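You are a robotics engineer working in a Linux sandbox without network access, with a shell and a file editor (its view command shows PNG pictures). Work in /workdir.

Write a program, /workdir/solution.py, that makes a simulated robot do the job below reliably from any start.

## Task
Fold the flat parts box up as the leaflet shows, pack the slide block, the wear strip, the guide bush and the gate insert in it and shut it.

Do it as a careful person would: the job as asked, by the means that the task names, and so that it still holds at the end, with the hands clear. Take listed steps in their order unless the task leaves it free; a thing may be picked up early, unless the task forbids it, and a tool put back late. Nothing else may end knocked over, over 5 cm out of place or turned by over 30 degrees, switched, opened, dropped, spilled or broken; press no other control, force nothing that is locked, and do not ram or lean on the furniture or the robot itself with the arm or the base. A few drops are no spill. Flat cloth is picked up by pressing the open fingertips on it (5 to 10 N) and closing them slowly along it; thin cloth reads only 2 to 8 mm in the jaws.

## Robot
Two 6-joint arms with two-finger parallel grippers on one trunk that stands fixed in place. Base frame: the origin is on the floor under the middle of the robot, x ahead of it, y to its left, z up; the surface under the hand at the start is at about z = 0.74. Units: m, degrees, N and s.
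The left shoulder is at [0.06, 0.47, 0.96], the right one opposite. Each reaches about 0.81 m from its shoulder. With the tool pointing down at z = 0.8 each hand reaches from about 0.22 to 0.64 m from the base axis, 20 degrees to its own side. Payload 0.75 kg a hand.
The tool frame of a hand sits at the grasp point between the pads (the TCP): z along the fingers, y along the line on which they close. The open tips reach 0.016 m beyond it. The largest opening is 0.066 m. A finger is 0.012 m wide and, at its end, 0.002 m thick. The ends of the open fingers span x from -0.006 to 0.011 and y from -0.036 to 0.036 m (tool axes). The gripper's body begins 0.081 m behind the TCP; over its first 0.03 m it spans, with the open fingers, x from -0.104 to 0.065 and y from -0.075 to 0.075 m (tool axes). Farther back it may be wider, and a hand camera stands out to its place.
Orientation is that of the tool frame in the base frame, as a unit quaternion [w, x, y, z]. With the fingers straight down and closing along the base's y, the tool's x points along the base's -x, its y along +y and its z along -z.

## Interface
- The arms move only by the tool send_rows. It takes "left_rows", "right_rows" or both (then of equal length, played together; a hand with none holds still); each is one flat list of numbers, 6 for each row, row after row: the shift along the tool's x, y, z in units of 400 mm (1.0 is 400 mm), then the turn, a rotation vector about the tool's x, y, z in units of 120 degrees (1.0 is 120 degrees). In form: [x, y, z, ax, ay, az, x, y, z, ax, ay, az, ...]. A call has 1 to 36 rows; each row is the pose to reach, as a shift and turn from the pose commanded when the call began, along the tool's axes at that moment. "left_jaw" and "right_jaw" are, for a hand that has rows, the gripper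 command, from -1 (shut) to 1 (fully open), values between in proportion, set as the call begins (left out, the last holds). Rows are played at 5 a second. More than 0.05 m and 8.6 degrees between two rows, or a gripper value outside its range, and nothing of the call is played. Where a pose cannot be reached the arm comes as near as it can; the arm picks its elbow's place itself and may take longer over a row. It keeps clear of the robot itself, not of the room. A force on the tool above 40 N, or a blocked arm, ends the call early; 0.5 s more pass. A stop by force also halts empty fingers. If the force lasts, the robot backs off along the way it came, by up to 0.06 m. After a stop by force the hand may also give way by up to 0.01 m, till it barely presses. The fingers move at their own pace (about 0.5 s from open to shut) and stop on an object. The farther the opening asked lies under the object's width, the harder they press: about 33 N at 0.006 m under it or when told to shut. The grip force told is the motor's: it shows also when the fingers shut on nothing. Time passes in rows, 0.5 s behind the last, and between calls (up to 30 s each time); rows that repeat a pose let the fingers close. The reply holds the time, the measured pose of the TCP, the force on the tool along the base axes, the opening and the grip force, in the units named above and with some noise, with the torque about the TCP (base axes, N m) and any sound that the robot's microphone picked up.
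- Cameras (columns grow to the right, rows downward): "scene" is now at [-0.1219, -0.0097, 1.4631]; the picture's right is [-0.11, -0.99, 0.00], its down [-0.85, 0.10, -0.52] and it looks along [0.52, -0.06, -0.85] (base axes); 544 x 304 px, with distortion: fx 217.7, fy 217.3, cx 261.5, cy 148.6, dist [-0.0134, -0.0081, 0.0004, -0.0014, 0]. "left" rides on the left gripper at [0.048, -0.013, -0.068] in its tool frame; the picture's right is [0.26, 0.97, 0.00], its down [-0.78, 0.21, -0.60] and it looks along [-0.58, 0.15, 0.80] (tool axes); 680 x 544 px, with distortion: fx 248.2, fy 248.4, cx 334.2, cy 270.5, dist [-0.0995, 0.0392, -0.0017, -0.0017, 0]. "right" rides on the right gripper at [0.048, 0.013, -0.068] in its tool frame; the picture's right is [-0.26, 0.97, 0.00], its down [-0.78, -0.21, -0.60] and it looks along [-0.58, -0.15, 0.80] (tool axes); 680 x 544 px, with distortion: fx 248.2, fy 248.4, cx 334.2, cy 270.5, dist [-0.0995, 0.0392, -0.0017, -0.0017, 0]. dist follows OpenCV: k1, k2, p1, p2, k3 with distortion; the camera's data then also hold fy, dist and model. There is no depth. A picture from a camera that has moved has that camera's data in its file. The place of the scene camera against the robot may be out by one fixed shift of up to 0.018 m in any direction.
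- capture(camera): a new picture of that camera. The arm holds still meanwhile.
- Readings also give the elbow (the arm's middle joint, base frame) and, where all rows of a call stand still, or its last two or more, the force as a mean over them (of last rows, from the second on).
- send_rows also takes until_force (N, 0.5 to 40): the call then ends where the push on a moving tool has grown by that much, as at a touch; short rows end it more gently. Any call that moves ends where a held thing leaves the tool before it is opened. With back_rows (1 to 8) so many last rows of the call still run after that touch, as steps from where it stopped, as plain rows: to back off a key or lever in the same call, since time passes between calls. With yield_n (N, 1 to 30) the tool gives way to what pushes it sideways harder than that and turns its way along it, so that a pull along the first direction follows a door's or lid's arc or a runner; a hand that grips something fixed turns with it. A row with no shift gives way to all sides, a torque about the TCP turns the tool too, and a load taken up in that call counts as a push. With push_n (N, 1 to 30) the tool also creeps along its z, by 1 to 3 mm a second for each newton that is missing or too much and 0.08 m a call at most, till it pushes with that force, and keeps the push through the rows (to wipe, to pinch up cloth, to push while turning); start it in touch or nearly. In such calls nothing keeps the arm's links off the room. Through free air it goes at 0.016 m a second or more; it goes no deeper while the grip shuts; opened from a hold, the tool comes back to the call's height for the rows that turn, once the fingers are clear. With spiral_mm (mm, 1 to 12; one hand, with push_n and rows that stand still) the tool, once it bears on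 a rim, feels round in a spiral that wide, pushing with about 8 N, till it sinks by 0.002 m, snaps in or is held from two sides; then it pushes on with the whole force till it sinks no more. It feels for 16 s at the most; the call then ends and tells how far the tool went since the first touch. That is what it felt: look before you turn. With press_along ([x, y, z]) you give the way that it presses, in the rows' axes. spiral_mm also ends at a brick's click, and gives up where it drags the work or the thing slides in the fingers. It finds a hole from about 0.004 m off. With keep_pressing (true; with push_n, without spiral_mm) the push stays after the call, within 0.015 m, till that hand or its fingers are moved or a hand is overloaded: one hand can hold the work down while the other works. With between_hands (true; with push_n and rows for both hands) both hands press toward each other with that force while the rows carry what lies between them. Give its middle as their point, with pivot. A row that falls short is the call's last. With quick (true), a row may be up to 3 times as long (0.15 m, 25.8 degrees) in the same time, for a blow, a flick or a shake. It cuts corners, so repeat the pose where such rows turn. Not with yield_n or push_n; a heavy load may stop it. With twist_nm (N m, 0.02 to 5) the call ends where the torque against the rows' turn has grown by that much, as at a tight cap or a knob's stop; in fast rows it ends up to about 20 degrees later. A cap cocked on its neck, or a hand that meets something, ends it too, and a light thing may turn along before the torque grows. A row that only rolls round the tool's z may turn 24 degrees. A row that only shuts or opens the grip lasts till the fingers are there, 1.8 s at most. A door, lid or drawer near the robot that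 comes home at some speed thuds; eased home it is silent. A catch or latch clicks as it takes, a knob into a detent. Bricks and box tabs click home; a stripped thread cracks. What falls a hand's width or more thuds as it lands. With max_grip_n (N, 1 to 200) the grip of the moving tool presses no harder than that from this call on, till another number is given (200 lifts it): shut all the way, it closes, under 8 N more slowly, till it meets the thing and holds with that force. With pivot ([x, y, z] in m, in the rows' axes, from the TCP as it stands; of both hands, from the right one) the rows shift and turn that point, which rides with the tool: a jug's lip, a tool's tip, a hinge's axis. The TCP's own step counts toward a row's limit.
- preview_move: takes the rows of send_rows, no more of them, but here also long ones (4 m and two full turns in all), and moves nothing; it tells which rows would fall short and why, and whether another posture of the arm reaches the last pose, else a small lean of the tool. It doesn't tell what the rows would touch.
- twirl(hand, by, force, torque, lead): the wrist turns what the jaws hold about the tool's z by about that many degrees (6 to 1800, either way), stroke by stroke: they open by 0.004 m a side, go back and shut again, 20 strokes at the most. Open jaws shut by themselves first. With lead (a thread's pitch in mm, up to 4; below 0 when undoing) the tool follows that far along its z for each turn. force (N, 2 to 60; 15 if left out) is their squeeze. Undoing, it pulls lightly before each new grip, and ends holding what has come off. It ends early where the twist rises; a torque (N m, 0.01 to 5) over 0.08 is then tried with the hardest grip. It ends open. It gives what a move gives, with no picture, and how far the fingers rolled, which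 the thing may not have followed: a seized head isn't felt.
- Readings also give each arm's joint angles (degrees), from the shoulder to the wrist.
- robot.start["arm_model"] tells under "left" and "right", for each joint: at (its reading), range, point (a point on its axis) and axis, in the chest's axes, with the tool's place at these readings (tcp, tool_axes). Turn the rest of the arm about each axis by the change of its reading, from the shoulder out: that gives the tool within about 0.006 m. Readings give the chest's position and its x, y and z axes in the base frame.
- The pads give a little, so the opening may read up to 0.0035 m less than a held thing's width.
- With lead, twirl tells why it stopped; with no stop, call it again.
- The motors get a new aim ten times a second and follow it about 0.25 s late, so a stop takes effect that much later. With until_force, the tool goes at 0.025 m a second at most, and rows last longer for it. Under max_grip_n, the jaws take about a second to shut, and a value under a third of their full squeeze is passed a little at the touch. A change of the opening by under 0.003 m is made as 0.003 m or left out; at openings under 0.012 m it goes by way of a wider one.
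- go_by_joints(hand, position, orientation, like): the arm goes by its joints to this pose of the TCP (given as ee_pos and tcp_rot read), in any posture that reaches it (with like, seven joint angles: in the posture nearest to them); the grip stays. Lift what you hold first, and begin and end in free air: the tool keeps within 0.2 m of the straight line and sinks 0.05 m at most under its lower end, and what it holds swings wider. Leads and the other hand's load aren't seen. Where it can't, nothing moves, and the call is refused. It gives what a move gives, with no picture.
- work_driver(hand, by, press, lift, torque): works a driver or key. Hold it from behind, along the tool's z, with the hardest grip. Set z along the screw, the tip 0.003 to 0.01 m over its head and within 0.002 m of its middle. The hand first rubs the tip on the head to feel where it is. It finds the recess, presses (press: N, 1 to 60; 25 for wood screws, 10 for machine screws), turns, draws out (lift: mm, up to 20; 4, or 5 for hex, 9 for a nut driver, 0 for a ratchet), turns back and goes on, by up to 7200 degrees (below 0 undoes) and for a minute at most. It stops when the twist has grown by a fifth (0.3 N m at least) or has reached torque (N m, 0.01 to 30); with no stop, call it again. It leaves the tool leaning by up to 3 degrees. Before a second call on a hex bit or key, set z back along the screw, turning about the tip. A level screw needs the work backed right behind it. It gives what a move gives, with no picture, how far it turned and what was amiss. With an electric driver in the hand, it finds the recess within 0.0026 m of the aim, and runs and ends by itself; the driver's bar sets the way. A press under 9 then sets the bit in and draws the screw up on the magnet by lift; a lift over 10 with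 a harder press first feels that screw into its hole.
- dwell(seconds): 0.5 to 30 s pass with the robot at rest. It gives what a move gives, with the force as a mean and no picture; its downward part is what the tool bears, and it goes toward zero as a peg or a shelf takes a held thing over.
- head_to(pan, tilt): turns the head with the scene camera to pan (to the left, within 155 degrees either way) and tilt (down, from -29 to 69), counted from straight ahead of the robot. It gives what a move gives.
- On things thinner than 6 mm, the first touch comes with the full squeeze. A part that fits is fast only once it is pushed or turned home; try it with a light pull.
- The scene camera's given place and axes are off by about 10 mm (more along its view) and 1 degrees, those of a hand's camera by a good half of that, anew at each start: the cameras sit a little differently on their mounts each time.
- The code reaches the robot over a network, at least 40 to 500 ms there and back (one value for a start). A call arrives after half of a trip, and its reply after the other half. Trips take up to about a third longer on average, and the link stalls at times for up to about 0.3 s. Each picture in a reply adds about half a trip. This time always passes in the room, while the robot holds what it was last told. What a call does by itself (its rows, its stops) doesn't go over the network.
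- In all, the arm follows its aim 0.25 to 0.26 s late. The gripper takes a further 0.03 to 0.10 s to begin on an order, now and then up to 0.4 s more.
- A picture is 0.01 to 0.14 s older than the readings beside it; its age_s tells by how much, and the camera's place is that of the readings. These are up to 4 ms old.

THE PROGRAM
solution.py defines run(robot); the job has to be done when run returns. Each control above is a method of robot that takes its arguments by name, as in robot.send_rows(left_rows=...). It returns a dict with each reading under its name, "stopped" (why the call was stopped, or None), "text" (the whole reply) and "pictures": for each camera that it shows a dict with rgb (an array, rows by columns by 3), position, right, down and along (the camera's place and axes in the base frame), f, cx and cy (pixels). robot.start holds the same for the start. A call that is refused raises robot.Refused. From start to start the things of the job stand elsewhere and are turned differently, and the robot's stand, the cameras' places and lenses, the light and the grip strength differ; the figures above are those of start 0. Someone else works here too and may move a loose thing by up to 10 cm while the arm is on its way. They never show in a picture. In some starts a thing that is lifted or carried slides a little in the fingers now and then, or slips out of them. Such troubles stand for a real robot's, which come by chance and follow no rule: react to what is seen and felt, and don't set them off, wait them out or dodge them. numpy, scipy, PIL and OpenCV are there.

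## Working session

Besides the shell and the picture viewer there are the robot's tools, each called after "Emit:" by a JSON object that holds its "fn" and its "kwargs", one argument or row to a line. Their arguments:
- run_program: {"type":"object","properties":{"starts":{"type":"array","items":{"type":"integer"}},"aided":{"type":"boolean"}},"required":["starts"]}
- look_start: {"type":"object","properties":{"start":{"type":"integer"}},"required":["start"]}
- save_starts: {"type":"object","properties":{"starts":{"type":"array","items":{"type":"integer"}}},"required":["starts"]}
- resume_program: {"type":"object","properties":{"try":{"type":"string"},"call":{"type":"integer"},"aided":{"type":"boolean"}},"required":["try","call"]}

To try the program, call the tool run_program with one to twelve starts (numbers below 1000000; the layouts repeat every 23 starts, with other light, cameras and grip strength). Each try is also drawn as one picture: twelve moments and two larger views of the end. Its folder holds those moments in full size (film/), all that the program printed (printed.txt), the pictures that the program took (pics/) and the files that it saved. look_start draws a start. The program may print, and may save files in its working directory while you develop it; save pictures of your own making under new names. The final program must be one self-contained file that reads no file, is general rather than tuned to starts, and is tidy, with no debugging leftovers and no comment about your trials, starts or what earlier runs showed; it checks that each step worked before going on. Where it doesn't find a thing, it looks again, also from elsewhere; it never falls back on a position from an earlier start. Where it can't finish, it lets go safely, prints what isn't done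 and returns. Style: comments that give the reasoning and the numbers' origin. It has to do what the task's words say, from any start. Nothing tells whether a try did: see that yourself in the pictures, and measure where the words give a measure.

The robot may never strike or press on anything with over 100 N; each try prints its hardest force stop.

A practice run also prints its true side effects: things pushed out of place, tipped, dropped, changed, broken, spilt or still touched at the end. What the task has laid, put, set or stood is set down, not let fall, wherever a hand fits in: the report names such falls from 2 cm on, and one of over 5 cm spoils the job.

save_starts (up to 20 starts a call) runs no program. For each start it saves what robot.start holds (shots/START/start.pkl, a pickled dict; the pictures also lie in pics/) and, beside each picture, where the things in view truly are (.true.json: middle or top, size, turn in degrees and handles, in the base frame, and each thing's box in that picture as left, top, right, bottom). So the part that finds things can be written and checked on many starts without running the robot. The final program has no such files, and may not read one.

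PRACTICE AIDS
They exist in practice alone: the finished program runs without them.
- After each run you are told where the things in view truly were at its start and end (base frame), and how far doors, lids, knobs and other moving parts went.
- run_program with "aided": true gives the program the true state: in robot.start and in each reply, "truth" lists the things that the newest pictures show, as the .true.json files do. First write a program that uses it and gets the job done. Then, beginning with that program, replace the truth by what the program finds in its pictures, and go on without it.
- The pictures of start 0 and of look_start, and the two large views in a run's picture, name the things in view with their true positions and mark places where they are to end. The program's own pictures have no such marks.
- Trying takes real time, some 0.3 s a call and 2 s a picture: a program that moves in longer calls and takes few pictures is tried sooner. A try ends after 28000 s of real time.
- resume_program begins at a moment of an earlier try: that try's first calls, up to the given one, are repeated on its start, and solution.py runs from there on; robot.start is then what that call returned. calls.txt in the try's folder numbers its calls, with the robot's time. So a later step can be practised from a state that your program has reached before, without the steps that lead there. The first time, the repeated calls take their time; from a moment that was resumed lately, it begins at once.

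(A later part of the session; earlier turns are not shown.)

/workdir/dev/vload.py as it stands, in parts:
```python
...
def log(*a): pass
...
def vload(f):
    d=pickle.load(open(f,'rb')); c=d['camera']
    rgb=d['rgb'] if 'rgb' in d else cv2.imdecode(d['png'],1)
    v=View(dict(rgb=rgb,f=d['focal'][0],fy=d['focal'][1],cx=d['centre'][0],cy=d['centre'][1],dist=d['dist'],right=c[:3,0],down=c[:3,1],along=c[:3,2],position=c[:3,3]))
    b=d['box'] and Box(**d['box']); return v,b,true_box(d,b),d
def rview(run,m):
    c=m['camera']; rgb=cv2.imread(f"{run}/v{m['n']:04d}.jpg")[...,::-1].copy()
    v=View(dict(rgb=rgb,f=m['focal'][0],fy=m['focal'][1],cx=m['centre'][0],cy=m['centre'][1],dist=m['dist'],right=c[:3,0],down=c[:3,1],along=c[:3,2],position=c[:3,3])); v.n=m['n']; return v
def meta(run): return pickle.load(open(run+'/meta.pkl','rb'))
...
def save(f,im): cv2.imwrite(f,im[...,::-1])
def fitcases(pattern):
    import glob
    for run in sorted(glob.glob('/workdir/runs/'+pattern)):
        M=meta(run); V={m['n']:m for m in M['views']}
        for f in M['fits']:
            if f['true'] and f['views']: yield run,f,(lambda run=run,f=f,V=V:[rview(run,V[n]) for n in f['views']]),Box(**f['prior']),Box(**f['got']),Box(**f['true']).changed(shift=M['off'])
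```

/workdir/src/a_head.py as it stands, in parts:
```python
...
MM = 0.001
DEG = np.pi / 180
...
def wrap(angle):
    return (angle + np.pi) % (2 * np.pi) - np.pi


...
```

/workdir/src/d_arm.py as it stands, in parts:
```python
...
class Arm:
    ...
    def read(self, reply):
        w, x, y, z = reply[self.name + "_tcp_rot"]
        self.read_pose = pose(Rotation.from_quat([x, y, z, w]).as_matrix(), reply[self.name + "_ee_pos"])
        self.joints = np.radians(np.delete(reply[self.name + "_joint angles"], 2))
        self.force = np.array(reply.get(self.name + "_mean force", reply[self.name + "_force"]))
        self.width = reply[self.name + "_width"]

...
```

```bash
cd /workdir; cat src/k_pack.py; cat dev/dbg.py; cat dev/vload.py dev/show.py dev/x.sh
```

```text
# ---------------------------------------------------------------- finding and packing the parts
# name: size, holes in the top face (place along it, diameter) and place in the box; all in mm, as
# measured on rectified pictures. The long parts go in the back row, as the hand leans in over the
# front wall; all stay 15 mm clear of where wings and flap come down.
PARTS = {
    "slide block": ((50, 32, 18), [(10, 10.5)], (-35, 23)),
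    "wear strip": ((54, 28, 16), [(-15, 7.5), (15, 7.5)], (35, 23)),
    "guide bush": ((36, 36, 18), [(0, 19)], (-35, -25)),
    "gate insert": ((34, 34, 17), [(0, 12.5)], (35, -25)),
}
BOARD = 12 * MM   # the kit board's thickness
BINS = 18         # directions in which edges are told apart


def top_edges(name):
    """Points (mm) on the rim of a part's top face and on its holes, each with the direction across the edge."""
    (length, width, _), holes, _ = PARTS[name]

    def circle(x, diameter, count):
        return [(x + diameter / 2 * np.cos(a), diameter / 2 * np.sin(a), a) for a in np.arange(count) * 2 * np.pi / count]

    shares = np.linspace(-0.42, 0.42, 8)
    rim = [point for s in (0.5, -0.5) for k in shares for point in ((s * length, k * width, 0), (k * length, s * width, np.pi / 2))]
    rim = circle(0, length, 32) if name == "guide bush" else rim
    return np.array(rim + [point for hole in holes for point in circle(*hole, 16 // len(holes))])


def edge_maps(views, centre, half, height):
    """For each direction, how clearly the views show an edge across it on a level plane (0 to 1, a cell a mm)."""
    offsets = np.arange(-half, half + 1) * MM
    gx, gy = np.meshgrid(centre[0] + offsets, centre[1] + offsets, indexing="ij")
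    total, count = np.zeros((BINS, *gx.shape), np.float32), np.zeros(gx.shape, np.float32)
    for view in views:
        pixels = view.project(np.stack([gx, gy, 0 * gx + height], -1)).astype(np.float32)
        # The bush is as black as the robot, but only the robot reaches the picture's lower edge.
        labels = cv2.connectedComponents(view.hidden.astype(np.uint8))[1]
        free = (labels == 0) | ~np.isin(labels, labels[-1])
        valid = cv2.erode(cv2.remap(free.astype(np.uint8), pixels, None, cv2.INTER_NEAREST), np.ones((5, 5), np.uint8))
        top = cv2.GaussianBlur(cv2.remap(np.log(view.rgb.astype(np.float32) + 10), pixels, None, cv2.INTER_LINEAR), (0, 0), 0.8)
        dx, dy = np.gradient(top, axis=(0, 1))
        for k, a in enumerate(np.arange(BINS) * np.pi / BINS):
            across, along = np.abs(dx * np.cos(a) + dy * np.sin(a)), np.abs(dy * np.cos(a) - dx * np.sin(a))
            strength = (across - 1.5 * along).max(2).clip(0).astype(np.float32)
            strength = cv2.GaussianBlur(cv2.dilate(strength, np.ones((3, 3), np.uint8)), (0, 0), 0.8)
            total[k] += valid * strength / (strength + 0.04)
        count += valid
    return total / np.maximum(count, 0.6 * len(views))


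def search_parts(views, centre, reach, floors):
    """The parts that lie within reach of a point on one of the given levels, as name: pose of the middle.

    They are shiny and may mirror any colour, so they are known by the edges of their top faces."""
    rim, half = 34, int(reach / MM)
    found = []
    for floor in floors:
        maps = edge_maps(views, centre, half + rim, floor + 17 * MM)
        for name, (size, _, _) in PARTS.items():
            x, y, across = top_edges(name).T
            for yaw in np.radians(np.arange(0, {"slide block": 360, "wear strip": 180, "gate insert": 90}.get(name, 1), 4)):
                rows = np.round(rim + x * np.cos(yaw) - y * np.sin(yaw)).astype(int)
                columns = np.round(rim + x * np.sin(yaw) + y * np.cos(yaw)).astype(int)
                bins = np.round((across + yaw) * BINS / np.pi).astype(int) % BINS
                score = sum(maps[b, r:r + 2 * half + 1, c:c + 2 * half + 1] for b, r, c in zip(bins, rows, columns)) / len(x)
                cell = np.unravel_index(score.argmax(), score.shape)
                middle = np.r_[centre[:2] + (np.array(cell) - half) * MM, floor + size[2] * MM / 2]
                found.append((float(score[cell]), name, pose(turn(Z * yaw), middle)))
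    parts = {}
    for score, name, T in sorted(found, key=lambda each: -each[0]):
        # A part in full view scores 0.73 or more; another part, print or a corner of the box 0.6 at most.
        if score > 0.66 and name not in parts and all(apart(T, other)[0] > 25 * MM for other in parts.values()):
            parts[name] = T
            scores[name] = score  #DBG
    return parts


scores = {}  #DBG
def part_rim(name, T):
    return carry(T, np.insert(top_edges(name)[:32, :2], 2, PARTS[name][0][2] / 2, 1) * MM)


def in_place(name, T, box):
    """Whether a part lies on the box's floor, near enough to its place to leave the others theirs."""
    x, y, z = carry(inverse(box.frame), T[:3, 3]) / MM
    return np.hypot(*np.subtract((x, y), PARTS[name][2])) < 13 and z < PARTS[name][0][2] / 2 + 8


class Transfer:
    """One way to take a part and set it in the box; the hand leans, as the box is at the end of its reach."""

    def __init__(self, hands, name, part, box, obstacles, toward, side, lean, way):
        self.hands, self.arm, self.name = hands, hands.left, name
        size, _, place = PARTS[name]
        self.width = (size[0] if name == "guide bush" else np.abs(np.cross(toward, Z)) @ size) * MM
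        self.opening = min(self.width + 20 * MM, OPEN)
        R = leaning(lean, toward, side * np.cross(toward, Z))
        seat = placed(R @ Z * (size[2] * MM / 2 - 4 * MM) / np.cos(lean), R)
        self.target = box.frame @ pose(turn(Z * (-np.pi / 2 - np.arctan2(toward[1], toward[0]))), np.r_[place, size[2] / 2] * MM + Z * CARD)
        self.pick, self.place = part @ seat, self.target @ seat
        self.hover = raised(self.pick, 80 * MM)
        swing = rotvec_of(self.target[:3, :3] @ part[:3, :3].T)[2]
        swing -= 2 * np.pi * np.sign(swing) * way
        n = int(max(apart(part, self.target)[0] / (20 * MM), abs(swing) / (7 * DEG))) + 1
        self.path = []
        for share in np.linspace(0, 1, n + 1):
            middle = part[:3, 3] + share * (self.target[:3, 3] - part[:3, 3])
            # It is carried 14 mm above the other parts, and near the box 14 mm above its walls.
            outside = (np.abs(carry(inverse(box.frame), middle))[:2] / MM - (93, 73)).max()
            middle[2] = TABLE + (np.interp(outside, (45, 90), (66, 44)) + size[2] / 2) * MM
            self.path.append(pose(turn(Z * swing * share) @ part[:3, :3], middle) @ seat)
        self.ease = self.arm.path_ease([self.hover, self.pick] + self.path + [self.place])
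        self.room = min(clearance(self.place, self.width + 8 * MM, obstacles), clearance(self.pick, self.opening, obstacles) + 4 * MM,
                        FAR_LIMIT + 20 * MM - max(carry(T, BODY)[:, 0].max() for T in self.path))

    def check(self):
        if abs(self.arm.width - self.width) > 5 * MM:
            raise Mishap(f"the {self.name} is not in the jaws")

    def run(self):
        hands, arm = self.hands, self.arm
        hands.move(arm, raised(self.pick, 24 * MM), step=20 * MM, jaw=self.opening, max_grip_n=FULL_GRIP)
        hands.settle(arm)
        hands.move(arm, self.pick)
        if arm.lag()[2] < -7 * MM:
            raise Mishap(f"a finger has come down on something beside the {self.name}")
        hands.settle(arm)
        hands.set_jaws(arm, 0)
        log('   width %.1f' % (arm.width / MM), arm.lag() / MM)  #DBG
        self.check()
        hands.move(arm, self.path[0])
        self.check()
        hands.play(arm, self.path)
        hands.settle(arm)
        log('   carried %.1f' % (arm.width / MM), arm.lag() / MM)  #DBG
        self.check()
        hands.move(arm, raised(self.place, 14 * MM), step=8 * MM)
        hands.settle(arm)
        hands.move(arm, raised(self.place, -2 * MM), step=3 * MM)
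        log('   down %.1f' % (arm.width / MM), arm.lag() / MM, arm.force)  #DBG
        hands.set_jaws(arm, self.width + 8 * MM)
        hands.move(arm, raised(self.place, 0.1), step=15 * MM)


def floor_pin(arm, box, x):
    """The shut fingers on the floor, leaning in over the front wall, clear of the other hand; with their ease."""
    poses = [box.frame @ placed(np.array([x, -10 * MM, CARD]), leaning(28 * DEG, -Y, side * X)) for side in (1, -1)]
    return max(((min(arm.ease(T), arm.ease(raised(T, HOVER))), T) for T in poses), key=lambda pair: pair[0])


def packing_ease(arm, box):
    """Ease of the left hand over the box's far corners."""
    return min(max(arm.ease(box.frame @ placed(np.array([x, 23, 7]) * MM, leaning(lean * DEG, -Y, side * X)))
                   for lean in (16, 25, 34) for side in (1, -1)) for x in (-35, 35))


def best_transfer(hands, name, parts, box):
    obstacles = np.vstack([box.rims(CREASES)] + [part_rim(other, T) for other, T in parts.items() if other != name])
    directions = np.radians(np.arange(0, 360, 30 if name == "guide bush" else 90))
    leans = np.radians((6, 12, 18, 24) if PARTS[name][2][1] < 0 else (16, 22, 28, 34))
    choice = [Transfer(hands, name, parts[name], box, obstacles, heading(d), side, lean, way)
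              for d in directions for side in (1, -1) for lean in leans for way in (0, 1)]
    # A grip across the length leaves only 6 mm beside each finger, so it is second choice.
    return max((t for t in choice if t.ease > 0), default=None,
               key=lambda t: min(t.ease / DEG, 10, t.room / MM + 3) - 7 * (t.width > 40 * MM) - 0.1 * len(t.path))
import pickle, time, json, base64, zlib, traceback
np.set_printoptions(precision=1,suppress=True,linewidth=200)
LOG=open('log.txt','w')
def log(*a,**k): print(*a,file=LOG,**k); LOG.flush()
SHORT={'right side':'RS','left side':'LS','back wall':'BW','front wall':'FW','wall top':'WT','inner wall':'IW','right back ear':'RBE','left back ear':'LBE','right front ear':'RFE','left front ear':'LFE','lid':'LID','lid flap':'FLAP','right lid wing':'RW','left lid wing':'LW'}
TRUE={'right side':'right side','left side':'left side','back wall':'back','front wall':'front','wall top':'top','inner wall':'inner','right back ear':'right back ear','left back ear':'left back ear','right front ear':'right front ear','left front ear':'left front ear','lid':'lid','lid flap':'flap','right lid wing':'right wing','left lid wing':'left wing'}
ABB={TRUE[k]:v for k,v in SHORT.items()}
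def tstr(r):
    o=[]
    T={t['name'].replace('flat parts box','').strip():t for t in r.get('truth') or []}
    if '' in T: t=T['']; o.append('[%.0f %.0f %.0f y%d t%s]'%(*(np.array(t['centre'])*1000),t['yaw'],t['tilt']))
    o+=['%s=%d'%(SHORT[n],round(T[n]['now'])) for n in SHORT if n in T and abs(T[n]['now'])>1.5]
    return ' '.join(o)
def true_box(r,old=None):
    T={t['name'].replace('flat parts box','').strip():t for t in r.get('truth') or []}
    if '' not in T: return old
    t=T['']; yaw=t['yaw']*DEG
    f=dict(old.folds) if old else {}
    f.update({TRUE[n]:t['now']*DEG for n,t in T.items() if n in TRUE})
    return Box(T['']['centre'][0],T['']['centre'][1],yaw,f)
class Count:
    def __init__(s,r,n=0): s.r=r; s.n=n; s.start=r.start; s.Refused=r.Refused; s.truth=r.start; s.all={}; s.aided=bool(r.start.get('truth'))
    def __getattr__(s,k):
        f=getattr(s.r,k)
        def g(**kw):
            try: r=f(**kw)
            except s.Refused as e: log('   REFUSED',k,str(e)[:200]); raise
            s.n+=1
            if r.get('truth') and k=='capture': s.truth=r; s.all.update({t['name']:t for t in r['truth']})
            for x in r.get('text','').split('\n'):
                if any(k in x.lower() for k in ('click','sound','heard','thud','crack')): log('   SOUND',s.n,x[:200])
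            return r
        return g
def inbox(box,p): return carry(inverse(box.frame),p)/MM
def fing(a,box,side=-1): return 'B%s A%s w%.1f'%(inbox(box,carry(a.tool,finger(-side,a.width)))[1:],inbox(box,carry(a.tool,finger(side,a.width)))[1:],a.width/MM)
def bstr(b): return '[%.1f %.1f y%.1f] '%(b.x/MM,b.y/MM,b.yaw/DEG)+' '.join('%s=%d'%(SHORT[k],round(b.folds[n]/DEG)) for k,n in TRUE.items() if abs(b.folds[n])>1.5*DEG)
def bdict(b): return b and dict(x=b.x,y=b.y,yaw=b.yaw,folds=dict(b.folds))
META=[]; FITS=[]; JOB=[None]
def keep(H,v,cam):
    v.n=H.robot.n; cv2.imwrite('v%04d.jpg'%v.n,v.rgb[...,::-1],[cv2.IMWRITE_JPEG_QUALITY,94,cv2.IMWRITE_JPEG_SAMPLING_FACTOR,cv2.IMWRITE_JPEG_SAMPLING_FACTOR_444])
    META.append(dict(n=v.n,cam=cam,focal=v.focal,centre=v.centre,dist=v.dist,camera=v.camera,truth=H.robot.truth.get('truth'),box=JOB[0] and bdict(JOB[0].box)))
def dump(job): pickle.dump(dict(views=META,fits=FITS,off=getattr(job,'off',None)),open('meta.pkl','wb'))
VERBOSE=[False]; PEEK=[True]; LAST=None; CHEAT=[True]; CK={}
def peek(H,arm):
    if not (H.robot.aided and PEEK[0]): return ''
    H.robot.capture(camera=arm.name); return tstr(H.robot.truth)
def tips(f,what):
    a=f.arm; o=[]
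    for sd in (-f.side,f.side):
        p=carry(a.tool,finger(sd,a.width))-f.pin; o.append('(%.1f %.1f)'%((p@f.out-f.inset)/MM,(p[2]+CARD)/MM))
    log('    .',what,'A',o[0],'B',o[1],'w %.1f g %.1f'%(a.width/MM,f.hands.reply[a.name+'_grasp_force']),a.force,peek(f.hands,a) if VERBOSE[0] else '')
def calibrated(job):
    t=true_box(job.hands.robot.truth)
    job.off=np.array([job.box.x-t.x,job.box.y-t.y,0]) if t else np.zeros(3); log('OFF',job.off/MM,'scene err',job.scene_error[:3,3]/MM,rotvec_of(job.scene_error[:3,:3])/DEG)
def judged(job,box,unsure):
    R=job.hands.robot; t=true_box(dict(truth=list(R.all.values())),box) if R.aided else None
    FITS.append(dict(views=[v.n for v in job.views[-3:] if hasattr(v,'n')],prior=bdict(job.box),unsure=unsure,got=bdict(box),fit=box.fit,true=bdict(t)))
    doubt=' doubt %.1f'%max(box.doubt[n]/DEG for n in unsure) if unsure else ''
    if t is None or t is box: log('  seen',R.n,bstr(box),'fit %.2f'%box.fit+doubt); return box
    t=t.changed(shift=job.off); e=np.array([box.x-t.x,box.y-t.y])/MM; de={n:(box.folds[n]-t.folds[n])/DEG for n in CREASES}
    bad=np.hypot(*e)>12 or abs(wrap(box.yaw-t.yaw))>4*DEG or max(map(abs,de.values()))>10
    log('  seen',R.n,'fit %.2f'%box.fit+doubt,'err %.0f %.0f %.0f'%(*e,wrap(box.yaw-t.yaw)/DEG),' '.join('%s%+d'%(ABB[n],d) for n,d in de.items() if abs(d)>3.5),'WRONG' if bad else '','|',bstr(t) if unsure or bad else bstr(t).split(']')[0]+']')
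    if bad and CHEAT[0] and box.fit>GOOD_FIT:
        box=refine(job.views[-3:],t,[n for n in CREASES if abs(t.folds[n])>2*DEG or n in unsure],reaches=(12,8,5,3,2)); log('  CHEAT fit %.2f'%box.fit); box.fit=1; box.doubt=dict.fromkeys(CREASES,0)
    return box
def news(r): return ' / '.join(x for x in r['text'].split('\n') if x and not x.startswith(('left_','right_','time:','chest ','head pan','left joints allow','right joints allow')))[:230]
def checkpoint(job,what):
    H=job.hands; k=[w for w,_ in job.steps()].index(what); log('STEP',k,what,'call',H.robot.n,'t=%.0f'%H.reply['time'],'real %.0f'%(time.time()-T0))
    if job.bench is None: return
    d=dict(step=k,n=H.robot.n,key=np.r_[H.left.joints,H.right.joints],arms=[{**vars(a),'goal':vars(a.goal)} for a in H.arms],box=bdict(job.box),bare=np.packbits(job.bench.distance>0),
           more={k:v for k,v in vars(job).items() if k not in ('hands','box','bench','views')},all=H.robot.all)
    open('step%02d.ck'%k,'wb').write(zlib.compress(pickle.dumps(d))); dump(job)
T0=time.time()
def begin(job,robot):
    JOB[0]=job; H=job.hands; H.robot=Count(robot)
    if robot.start['time']<1: return job,0
    key=np.r_[H.left.joints,H.right.joints]
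    d=min((pickle.loads(zlib.decompress(base64.b64decode(c))) for c in CK.values()),key=lambda d:np.abs(d['key']-key).max()); log('resumed, key off %.2f deg'%(np.abs(d['key']-key).max()/DEG))
    H.robot.n=d['n']; H.robot.all=d['all']
    for a,v in zip(H.arms,d['arms']): vars(a).update(v); a.goal=Push(**v['goal'])
    vars(job).update(d['more']); job.box=Box(**d['box']); job.bench=Bench.__new__(Bench)
    bare=np.unpackbits(d['bare'])[:len(MAP_X)*len(MAP_Y)].reshape(len(MAP_X),-1)
    job.bench.distance=(cv2.distanceTransform(bare,cv2.DIST_L2,5)-cv2.distanceTransform(1-bare,cv2.DIST_L2,5))*GRID
    job.views=[H.look(H.right)]
    return job,d['step']
def finish(job,left):
    H=job.hands; H.robot.capture(camera='scene'); log('END','DONE' if not left else 'FAILED','t=%.0f'%H.reply['time'],'real %.0f'%(time.time()-T0),tstr(H.robot.truth)); dump(job)
def hand_gap(H):
    (a,ra),(b,rb)=[hand_balls(x.tool,x.width) for x in H.arms]
    return (np.linalg.norm(a[:,None]-b,axis=2)-ra[:,None]-rb).min()
def parted(job,seen):
    A=job.hands.robot.all; o=[]
    for n,T in seen.items():
        e='' if n not in A else ' e%.0f z%.0f'%(np.linalg.norm((T[:3,3]-job.off-A[n]['centre'])[:2])/MM,(T[2,3]-A[n]['centre'][2])/MM)
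        o.append('%s %.2f [%.0f %.0f %.0f]%s'%(n.split()[1],scores[n],*inbox(job.box,T[:3,3]),e))
    log('  parts',job.hands.robot.n,' | '.join(o))
exec(open('/workdir/dev/load.py').read())
import os
def log(*a): pass
_d=open('/workdir/dev/dbg.py').read().replace("LOG=open('log.txt','w')","LOG=open('/dev/null','w')"); exec(_d)
def vload(f):
    d=pickle.load(open(f,'rb')); c=d['camera']
    rgb=d['rgb'] if 'rgb' in d else cv2.imdecode(d['png'],1)
    v=View(dict(rgb=rgb,f=d['focal'][0],fy=d['focal'][1],cx=d['centre'][0],cy=d['centre'][1],dist=d['dist'],right=c[:3,0],down=c[:3,1],along=c[:3,2],position=c[:3,3]))
    b=d['box'] and Box(**d['box']); return v,b,true_box(d,b),d
def rview(run,m):
    c=m['camera']; rgb=cv2.imread(f"{run}/v{m['n']:04d}.jpg")[...,::-1].copy()
    v=View(dict(rgb=rgb,f=m['focal'][0],fy=m['focal'][1],cx=m['centre'][0],cy=m['centre'][1],dist=m['dist'],right=c[:3,0],down=c[:3,1],along=c[:3,2],position=c[:3,3])); v.n=m['n']; return v
def meta(run): return pickle.load(open(run+'/meta.pkl','rb'))
def overlay(v,box,k=1):
    im=cv2.resize(v.rgb,None,fx=k,fy=k,interpolation=cv2.INTER_CUBIC); o=Outline(v,box); o.snap(2)
    for p,f,d in zip(o.pixels,o.found,o.offset): cv2.circle(im,tuple(int(a) for a in (p+.5)*k),1,(0,255,0) if f and abs(d)<1.2 else (255,0,0),-1)
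    return im
def save(f,im): cv2.imwrite(f,im[...,::-1])
def fitcases(pattern):
    import glob
    for run in sorted(glob.glob('/workdir/runs/'+pattern)):
        M=meta(run); V={m['n']:m for m in M['views']}
        for f in M['fits']:
            if f['true'] and f['views']: yield run,f,(lambda run=run,f=f,V=V:[rview(run,V[n]) for n in f['views']]),Box(**f['prior']),Box(**f['got']),Box(**f['true']).changed(shift=M['off'])
#!/usr/bin/env python3
# show.py run[:start,start] [from step] [to step] [-v]
import sys,re,glob
a=[x for x in sys.argv[1:] if x!='-v']; verbose='-v' in sys.argv
run,_,st=a[0].partition(':'); lo=int(a[1]) if len(a)>1 else 0; hi=int(a[2]) if len(a)>2 else 99
for d in sorted(glob.glob(f'/workdir/runs/{int(run):03d}_*')):
    if st and re.sub(r'.*start','',d) not in st.split(','): continue
    print('==',d[14:]); last={}; step=0; out=''
    for l in open(d+'/log.txt'):
        l=l.rstrip()
        m=re.match(r'STEP (\d+)',l)
        if m: step=int(m[1])
        def f(m):
            same=m[1] in last and abs(last[m[1]]-int(m[2]))<=1
            if not same: last[m[1]]=int(m[2])
            return '' if same else m[0]
        if not l.startswith('END'): l=re.sub(r' ([A-Z]{2,4})=(-?\d+)',f,l)
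        if not lo<=step<=hi: continue
        if not verbose:
            if l.startswith('    .'): continue
            m=re.match(r'   route room (-?\d+)',l)
            if m and int(m[1])>3: continue
            if re.match(r'  seen \d+ fit (0\.[789]|1)\d* err -?[0-3] -?[0-3] -?[01] *\|[^=]*$',l) and not out.startswith(' slide'): continue
        out=l if not l.startswith(('  seen','   route')) or not out.startswith(' slide') else (' slide' if out!=' slide' or l.startswith('   route') else '')
        l=re.sub(r'(\d)\.\d(?=[ \]])',r'\1',l) if not verbose and 'zero' not in l and 'grip' not in l else l
        l=re.sub(r' +',' ',l).replace('[ ','[').replace('stops so far: ','').replace('the commanded pose is now the measured one','').replace('(the readings are from after the stop)','')
        print(l[:190])
#!/bin/bash
# x.sh [checkpoints...] : sources + debug helpers + dev/e.py
cd /workdir; for f in src/[a-y]_*.py dev/dbg.py dev/e.py; do cat $f; echo; echo; done > solution.py
for c in "$@"; do echo "CK['$c']='$(base64 -w0 $c)'" >> solution.py; python3 -c "import pickle,zlib;print('$c','resume call',pickle.loads(zlib.decompress(open('$c','rb').read()))['n'])"; done
python3 -m py_compile solution.py && rm -rf __pycache__; python3 -m pyflakes solution.py 2>/dev/null | grep -i undefined
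```

```bash
cd /workdir; cat dev/load.py; cat dev/ev.py; cat > /tmp/c1.py <<'E'
exec(open('/workdir/dev/vload.py').read())
n=0
for run,f,views,prior,got,true in fitcases('075_*'):
    n+=1
    if true.folds['back']>20*DEG or prior.folds['back']>20*DEG:
        e=np.array([got.x-true.x,got.y-true.y])/MM
        print(run[14:],f['views'],list(f['unsure']),'fit %.2f'%f['fit'],'err %.0f %.0f %.0f'%(*e,wrap(got.yaw-true.yaw)/DEG),'prior err %.0f'%(np.hypot(prior.x-true.x,prior.y-true.y)/MM),'T',*[int(true.folds[k]/DEG) for k in ('back','lid','flap')],'G',*[int(got.folds[k]/DEG) for k in ('back','lid','flap')])
print(n)
E
python3 /tmp/c1.py
```

```text
import glob,pickle,sys,json,time
for f in sorted(glob.glob('/workdir/src/[a-y]_*.py')): exec(open(f).read())
np.set_printoptions(precision=1,suppress=True,linewidth=200)
from PIL import Image
def pic(f):
    c=json.load(open(f+'.json')); c['rgb']=np.array(Image.open(f+'.png').convert('RGB')); return c
def things(s):
    T={}
    for c in ['scene','right','left']:
        for t in json.load(open(f'/workdir/shots/{s}/pics/000_{c}.true.json'))['things']: T.setdefault(t['name'],t)
    return T
def draw(v,o,sc=1):
    im=cv2.resize(v.rgb,None,fx=sc,fy=sc,interpolation=cv2.INTER_CUBIC).copy()
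    for u,f,d in zip(o.pixels,o.found,o.offset): cv2.circle(im,tuple(int(round(k)) for k in (u+.5)*sc-.5),1,(0,200,0) if f and abs(d)<1 else (255,0,0),-1)
    return im
exec(open('/workdir/dev/vload.py').read())
import sys
from multiprocessing import Pool
def err(b,t):
    de={n:(b.folds[n]-t.folds[n])/DEG for n in CREASES}
    return '%.0f %.0f %.0f '%((b.x-t.x)/MM,(b.y-t.y)/MM,wrap(b.yaw-t.yaw)/DEG)+' '.join('%s%+d'%(ABB[n],d) for n,d in de.items() if abs(d)>4.5)
C=[c for c in fitcases(sys.argv[1]) if c[1]['unsure'] and np.hypot(c[3].x-c[5].x,c[3].y-c[5].y)<.03]
def one(i):
    run,f,vs,prior,got,true=C[i]; u=dict(f['unsure']); g=[{}]
    if 'top' in u: u={'front':(10,94)}; g=[dict(front=90,top=80,inner=99,left_side=89,right_side=89,left_front_ear=90,right_front_ear=90),dict(front=45,top=10),dict(front=45,top=40)]
    if 'back' in u: u={'back':(-4,60),'lid':(-10,50)}
    for n in u:
        if u[n]==(-24,4): u[n]=(-16,0)
        if u[n]==(-4,64): u[n]=(-4,50)
    t0=time.time(); vs=vs(); b=max((follow(vs,prior.bent(**x),u,24*MM) for x in g),key=lambda b:b.support)
    e=err(b,true)
    return (time.time()-t0, None if len(e.split())==3 and b.fit>.75 and max(b.doubt[n] for n in u)<3*DEG else '%s %s %s old %.2f %s | new %.2f d%.1f %s'%(run[-8:],f['views'],list(u)[0],f['fit'],err(got,true),b.fit,max(b.doubt[n] for n in u)/DEG,e))
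R=Pool(2).map(one,range(len(C))); print(len(R),'mean t',np.mean([r[0] for r in R]))
for r in R:
    if r[1]: print(r[1])
075_start1 [831, 834] ['back', 'lid'] fit 0.73 err 1 -0 0 prior err 1 T 33 0 57 G 32 0 58
075_start1 [831, 834, 837] [] fit 0.77 err 0 -1 0 prior err 1 T 33 0 57 G 33 0 58
075_start1 [856, 859] ['back', 'lid'] fit 0.74 err 0 -0 0 prior err 2 T 36 0 57 G 35 0 59
075_start1 [908, 911] [] fit 0.38 err -20 -8 0 prior err 0 T 36 0 57 G 36 0 55
075_start1 [911, 914] [] fit 0.38 err -19 -8 0 prior err 0 T 36 0 57 G 35 0 55
075_start1 [919, 922, 925] [] fit 0.08 err 27 27 -19 prior err 42 T 36 0 57 G 34 0 60
075_start1 [930, 933, 936] ['front', 'top', 'inner', 'back', 'flap', 'right side', 'right front ear', 'right back ear', 'right wing', 'left side', 'left front ear', 'left back ear', 'left wing'] fit 0.20 err 16 1 -8 prior err 38 T 36 0 57 G 29 0 79
075_start15 [748, 751] ['back', 'lid'] fit 0.85 err 2 -1 0 prior err 4 T 33 0 57 G 33 0 56
075_start15 [748, 751, 754] [] fit 0.86 err 2 -1 0 prior err 2 T 33 0 57 G 33 0 56
075_start15 [774, 777] ['back', 'lid'] fit 0.69 err 1 -1 0 prior err 3 T 37 0 57 G 19 28 57
075_start15 [891, 894] [] fit 0.33 err -19 -9 0 prior err 2 T 37 0 57 G 37 0 55
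075_start15 [894, 897] [] fit 0.77 err 1 -2 0 prior err 2 T 37 0 57 G 37 0 57
075_start15 [933, 936] [] fit 0.34 err -18 -9 0 prior err 2 T 37 0 57 G 37 0 55
075_start15 [936, 939] [] fit 0.39 err -12 -7 0 prior err 2 T 37 0 57 G 38 0 56
075_start15 [944, 947, 950] [] fit 0.09 err 99 -207 180 prior err 206 T 37 0 57 G 36 0 59
075_start15 [955, 958, 961] ['front', 'top', 'inner', 'back', 'flap', 'right side', 'right front ear', 'right back ear', 'right wing', 'left side', 'left front ear', 'left back ear', 'left wing'] fit 0.09 err 70 -189 -175 prior err 188 T 37 0 57 G 26 0 87
075_start17 [761, 764] ['back', 'lid'] fit 0.81 err -0 -3 0 prior err 3 T 31 0 52 G 30 0 54
075_start17 [761, 764, 767] [] fit 0.80 err -0 -3 0 prior err 3 T 31 0 52 G 30 0 54
075_start17 [787, 790] ['back', 'lid'] fit 0.77 err 1 -2 0 prior err 3 T 34 0 52 G 34 0 53
075_start17 [905, 908] [] fit 0.35 err -18 -9 0 prior err 2 T 34 0 52 G 35 0 51
075_start17 [908, 911] [] fit 0.34 err -12 -7 0 prior err 2 T 34 0 52 G 35 0 52
075_start17 [916, 919, 922] [] fit 0.20 err 89 -146 180 prior err 207 T 34 0 52 G 34 0 53
075_start17 [927, 930, 933] ['front', 'top', 'inner', 'back', 'flap', 'right side', 'right front ear', 'right back ear', 'right wing', 'left side', 'left front ear', 'left back ear', 'left wing'] fit 0.28 err 67 -190 -179 prior err 190 T 34 0 52 G 3 0 45
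075_start19 [719, 722] ['back', 'lid'] fit 0.86 err 2 -1 -1 prior err 3 T 32 0 56 G 32 0 57
075_start19 [719, 722, 725] [] fit 0.87 err 2 -1 -1 prior err 2 T 32 0 56 G 32 0 56
075_start19 [745, 748] ['back', 'lid'] fit 0.85 err 2 -0 -0 prior err 2 T 36 0 56 G 36 0 56
075_start19 [804, 807] [] fit 0.37 err -16 -7 -0 prior err 2 T 36 0 56 G 37 0 54
075_start19 [807, 810] [] fit 0.37 err -16 -7 -0 prior err 2 T 36 0 56 G 37 0 54
075_start19 [815, 818, 821] [] fit 0.06 err -47 37 -5 prior err 58 T 36 0 56 G 37 0 57
075_start19 [826, 829, 832] ['front', 'top', 'inner', 'back', 'flap', 'right side', 'right front ear', 'right back ear', 'right wing', 'left side', 'left front ear', 'left back ear', 'left wing'] fit 0.20 err -50 15 -0 prior err 44 T 36 0 56 G 23 0 51
075_start20 [807, 810] ['back', 'lid'] fit 0.92 err 0 -1 -1 prior err 1 T 31 0 56 G 31 0 57
075_start20 [807, 810, 813] [] fit 0.91 err -0 -1 -1 prior err 1 T 31 0 56 G 31 0 56
075_start20 [833, 836] ['back', 'lid'] fit 0.90 err 1 -1 -1 prior err 3 T 34 0 56 G 33 1 56
075_start20 [833, 836, 839] [] fit 0.90 err 1 -1 -1 prior err 1 T 34 0 56 G 33 1 56
075_start20 [859, 862] ['back', 'lid'] fit 0.91 err 1 -2 0 prior err 2 T 36 0 56 G 36 0 56
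075_start20 [921, 924] [] fit 0.86 err 0 -1 0 prior err 2 T 36 0 56 G 36 0 57
075_start20 [948, 951] [] fit 0.84 err 1 -1 0 prior err 1 T 36 0 56 G 36 0 57
075_start20 [975, 978] [] fit 0.86 err 1 -1 -0 prior err 2 T 36 0 56 G 36 0 57
075_start20 [1002, 1005] [] fit 0.85 err 1 -1 0 prior err 1 T 36 0 56 G 36 0 56
075_start20 [1096, 1099] [] fit 0.82 err 1 -1 0 prior err 2 T 36 0 56 G 36 0 57
075_start20 [1096, 1099, 1102] [] fit 0.80 err 0 -1 0 prior err 1 T 36 0 56 G 36 0 57
075_start20 [1133, 1136] ['back', 'lid'] fit 0.96 err 1 -1 -0 prior err 1 T 87 92 86 G 88 95 57
075_start22 [746, 749] ['back', 'lid'] fit 0.91 err 0 -1 1 prior err 2 T 29 0 57 G 30 0 57
075_start22 [746, 749, 752] [] fit 0.90 err -0 -1 1 prior err 1 T 29 0 57 G 30 0 57
075_start22 [775, 778] ['back', 'lid'] fit 0.88 err -0 -2 -0 prior err 3 T 33 0 57 G 33 0 57
075_start22 [775, 778, 781] [] fit 0.88 err -0 -2 -0 prior err 2 T 33 0 57 G 33 0 57
075_start22 [804, 807] ['back', 'lid'] fit 0.89 err 0 -1 0 prior err 3 T 35 0 57 G 35 0 56
075_start22 [939, 942] [] fit 0.77 err 0 -0 0 prior err 2 T 35 0 57 G 34 0 56
075_start22 [939, 942, 945] [] fit 0.76 err 0 -1 -0 prior err 1 T 35 0 57 G 35 0 56
075_start22 [980, 983] ['back', 'lid'] fit 0.52 err 10 -11 0 prior err 1 T 87 92 86 G 45 56 56
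075_start22 [983, 986] ['back', 'lid'] fit 0.68 err 9 -10 0 prior err 1 T 87 92 86 G 88 80 86
075_start4 [812, 815] ['back', 'lid'] fit 0.88 err 1 -2 -0 prior err 3 T 31 0 57 G 31 0 57
075_start4 [812, 815, 818] [] fit 0.89 err 0 -2 -0 prior err 2 T 31 0 57 G 31 0 57
075_start4 [838, 841] ['back', 'lid'] fit 0.86 err -0 -2 -0 prior err 4 T 34 0 57 G 34 0 57
075_start4 [959, 962] [] fit 0.87 err 0 -1 -0 prior err 1 T 34 0 56 G 34 0 57
075_start4 [959, 962, 965] [] fit 0.84 err 0 -1 -1 prior err 1 T 34 0 56 G 34 0 57
075_start4 [997, 1000] ['back', 'lid'] fit 0.97 err 1 -0 0 prior err 2 T 86 81 92 G 85 82 86
075_start4 [997, 1000, 1003] [] fit 0.94 err 1 -1 0 prior err 1 T 86 81 92 G 86 81 86
075_start4 [1016, 1019] [] fit 0.76 err -1 -1 -0 prior err 19 T 87 94 85 G 88 82 86
075_start4 [1016, 1019, 1022] [] fit 0.90 err -0 -1 -0 prior err 1 T 87 94 85 G 88 93 85
075_start4 [1035, 1038] [] fit 0.90 err 1 -2 0 prior err 21 T 87 94 85 G 89 92 85
075_start4 [1040, 1043] ['back', 'lid'] fit 0.81 err 5 -17 0 prior err 2 T 87 94 85 G 89 92 86
075_start5 [857, 860] ['back', 'lid'] fit 0.86 err 1 -1 -0 prior err 2 T 31 -1 56 G 31 -1 57
075_start5 [857, 860, 863] [] fit 0.87 err 0 -2 -0 prior err 1 T 31 -1 56 G 31 -1 57
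075_start5 [885, 888] ['back', 'lid'] fit 0.87 err 1 -1 -0 prior err 2 T 35 0 56 G 35 0 57
075_start5 [1020, 1023] [] fit 0.40 err -22 -1 -0 prior err 1 T 35 0 56 G 35 0 56
075_start5 [1023, 1026] [] fit 0.81 err 0 -0 -0 prior err 1 T 35 0 56 G 35 0 57
075_start5 [1023, 1026, 1029] [] fit 0.76 err 0 -1 -0 prior err 0 T 35 0 56 G 35 0 57
075_start5 [1064, 1067] ['back', 'lid'] fit 0.89 err -0 -1 0 prior err 1 T 87 93 86 G 89 98 57
075_start6 [772, 775] ['back', 'lid'] fit 0.90 err 1 -0 1 prior err 2 T 31 0 56 G 31 0 57
075_start6 [772, 775, 778] [] fit 0.89 err 1 -1 1 prior err 1 T 31 0 56 G 31 0 56
075_start6 [801, 804] ['back', 'lid'] fit 0.88 err 1 -0 1 prior err 1 T 34 0 56 G 34 0 56
075_start6 [917, 920] [] fit 0.86 err 1 0 0 prior err 1 T 34 0 56 G 34 0 56
075_start6 [917, 920, 923] [] fit 0.82 err 1 0 0 prior err 1 T 34 0 56 G 34 0 56
075_start6 [954, 957] ['back', 'lid'] fit 0.83 err 1 0 1 prior err 1 T 47 41 57 G 48 41 56
075_start6 [954, 957, 960] [] fit 0.83 err 0 -0 0 prior err 1 T 47 41 57 G 48 40 56
075_start6 [991, 994] ['back', 'lid'] fit 0.31 err -21 -10 1 prior err 1 T 48 42 57 G 96 78 86
075_start6 [994, 997] ['back', 'lid'] fit 0.78 err 1 -1 1 prior err 1 T 48 42 57 G 48 42 86
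075_start6 [994, 997, 1000] [] fit 0.81 err -0 0 1 prior err 0 T 48 42 57 G 48 42 55
075_start6 [1031, 1034] ['back', 'lid'] fit 0.31 err -20 -8 1 prior err 1 T 48 42 57 G 97 79 86
075_start6 [1034, 1037] ['back', 'lid'] fit 0.79 err -0 1 1 prior err 1 T 48 42 57 G 48 42 55
075_start7 [750, 753] ['back', 'lid'] fit 0.88 err -1 -1 0 prior err 2 T 32 0 56 G 32 0 57
075_start7 [750, 753, 756] [] fit 0.89 err -1 -1 0 prior err 1 T 32 0 56 G 33 0 57
075_start7 [766, 769] ['back', 'lid'] fit 0.89 err -1 -0 1 prior err 3 T 31 0 56 G 31 0 56
075_start7 [766, 769, 772] [] fit 0.88 err -1 -0 1 prior err 1 T 31 0 56 G 31 0 56
075_start7 [782, 785] ['back', 'lid'] fit 0.89 err -1 -0 1 prior err 2 T 31 0 56 G 31 0 56
075_start9 [699, 702] ['back', 'lid'] fit 0.87 err 1 -1 -0 prior err 3 T 32 0 53 G 32 0 54
075_start9 [699, 702, 705] [] fit 0.87 err 1 -2 -0 prior err 2 T 32 0 53 G 32 0 54
075_start9 [725, 728] ['back', 'lid'] fit 0.88 err 2 -2 -0 prior err 4 T 35 0 53 G 35 0 54
075_start9 [861, 864] [] fit 0.82 err 2 -1 -0 prior err 2 T 35 0 53 G 35 0 54
075_start9 [861, 864, 867] [] fit 0.79 err 2 -1 -0 prior err 2 T 35 0 53 G 35 0 54
075_start9 [896, 899] ['back', 'lid'] fit 0.80 err 2 -1 -0 prior err 2 T 48 41 54 G 48 41 53
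075_start9 [896, 899, 902] [] fit 0.79 err 1 -1 -0 prior err 2 T 46 42 54 G 49 41 53
075_start9 [912, 915] [] fit 0.44 err 2 -0 -1 prior err 10 T 24 50 54 G 49 41 53
075_start9 [915, 918] [] fit 0.43 err 1 -1 -1 prior err 10 T 24 50 54 G 49 41 53
075_start9 [923, 926, 929] [] fit 0.25 err 156 173 -111 prior err 252 T 24 50 54 G 49 41 53
075_start9 [934, 937, 940] ['front', 'top', 'inner', 'back', 'lid', 'flap', 'right side', 'right front ear', 'right back ear', 'right wing', 'left side', 'left front ear', 'left back ear', 'left wing'] fit 0.13 err 160 192 -102 prior err 232 T 24 50 54 G 60 39 63
888
```

```bash
cd /workdir; cat > /tmp/c2.py <<'E'
exec(open('/workdir/dev/vload.py').read())
rows=[]
for run,n in (('1',908),('17',905),('22',983),('4',1043)):
    run='/workdir/runs/075_start'+run; V={m['n']:m for m in meta(run)['views']}; v=rview(run,V[n])
    s=cv2.GaussianBlur(v.rgb.astype(np.float32),(0,0),0.7)
    lb=np.log(s[...,2]+10); t=lb-np.log(s[...,0]+10)
    def nm(a): lo,hi=np.percentile(a[~v.hidden],[1,99]); return np.repeat(np.clip((a-lo)/(hi-lo)*255,0,255).astype(np.uint8)[...,None],3,2)
    rows.append(np.hstack([x[:420,60:620] for x in (v.rgb,nm(lb),nm(t))]))
    print(run,np.percentile(t[~v.hidden],[1,20,50,80,99]).round(2).tolist())
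save('/tmp/a.png',np.vstack(rows))
E
python3 /tmp/c2.py
```

```text
/workdir/runs/075_start1 [-0.51, -0.43, -0.09, -0.04, 0.0]
/workdir/runs/075_start17 [-0.76, -0.57, -0.2, -0.15, -0.06]
/workdir/runs/075_start22 [-0.64, -0.57, -0.53, -0.16, 0.6]
/workdir/runs/075_start4 [-0.65, -0.59, -0.54, -0.11, 0.01]
```

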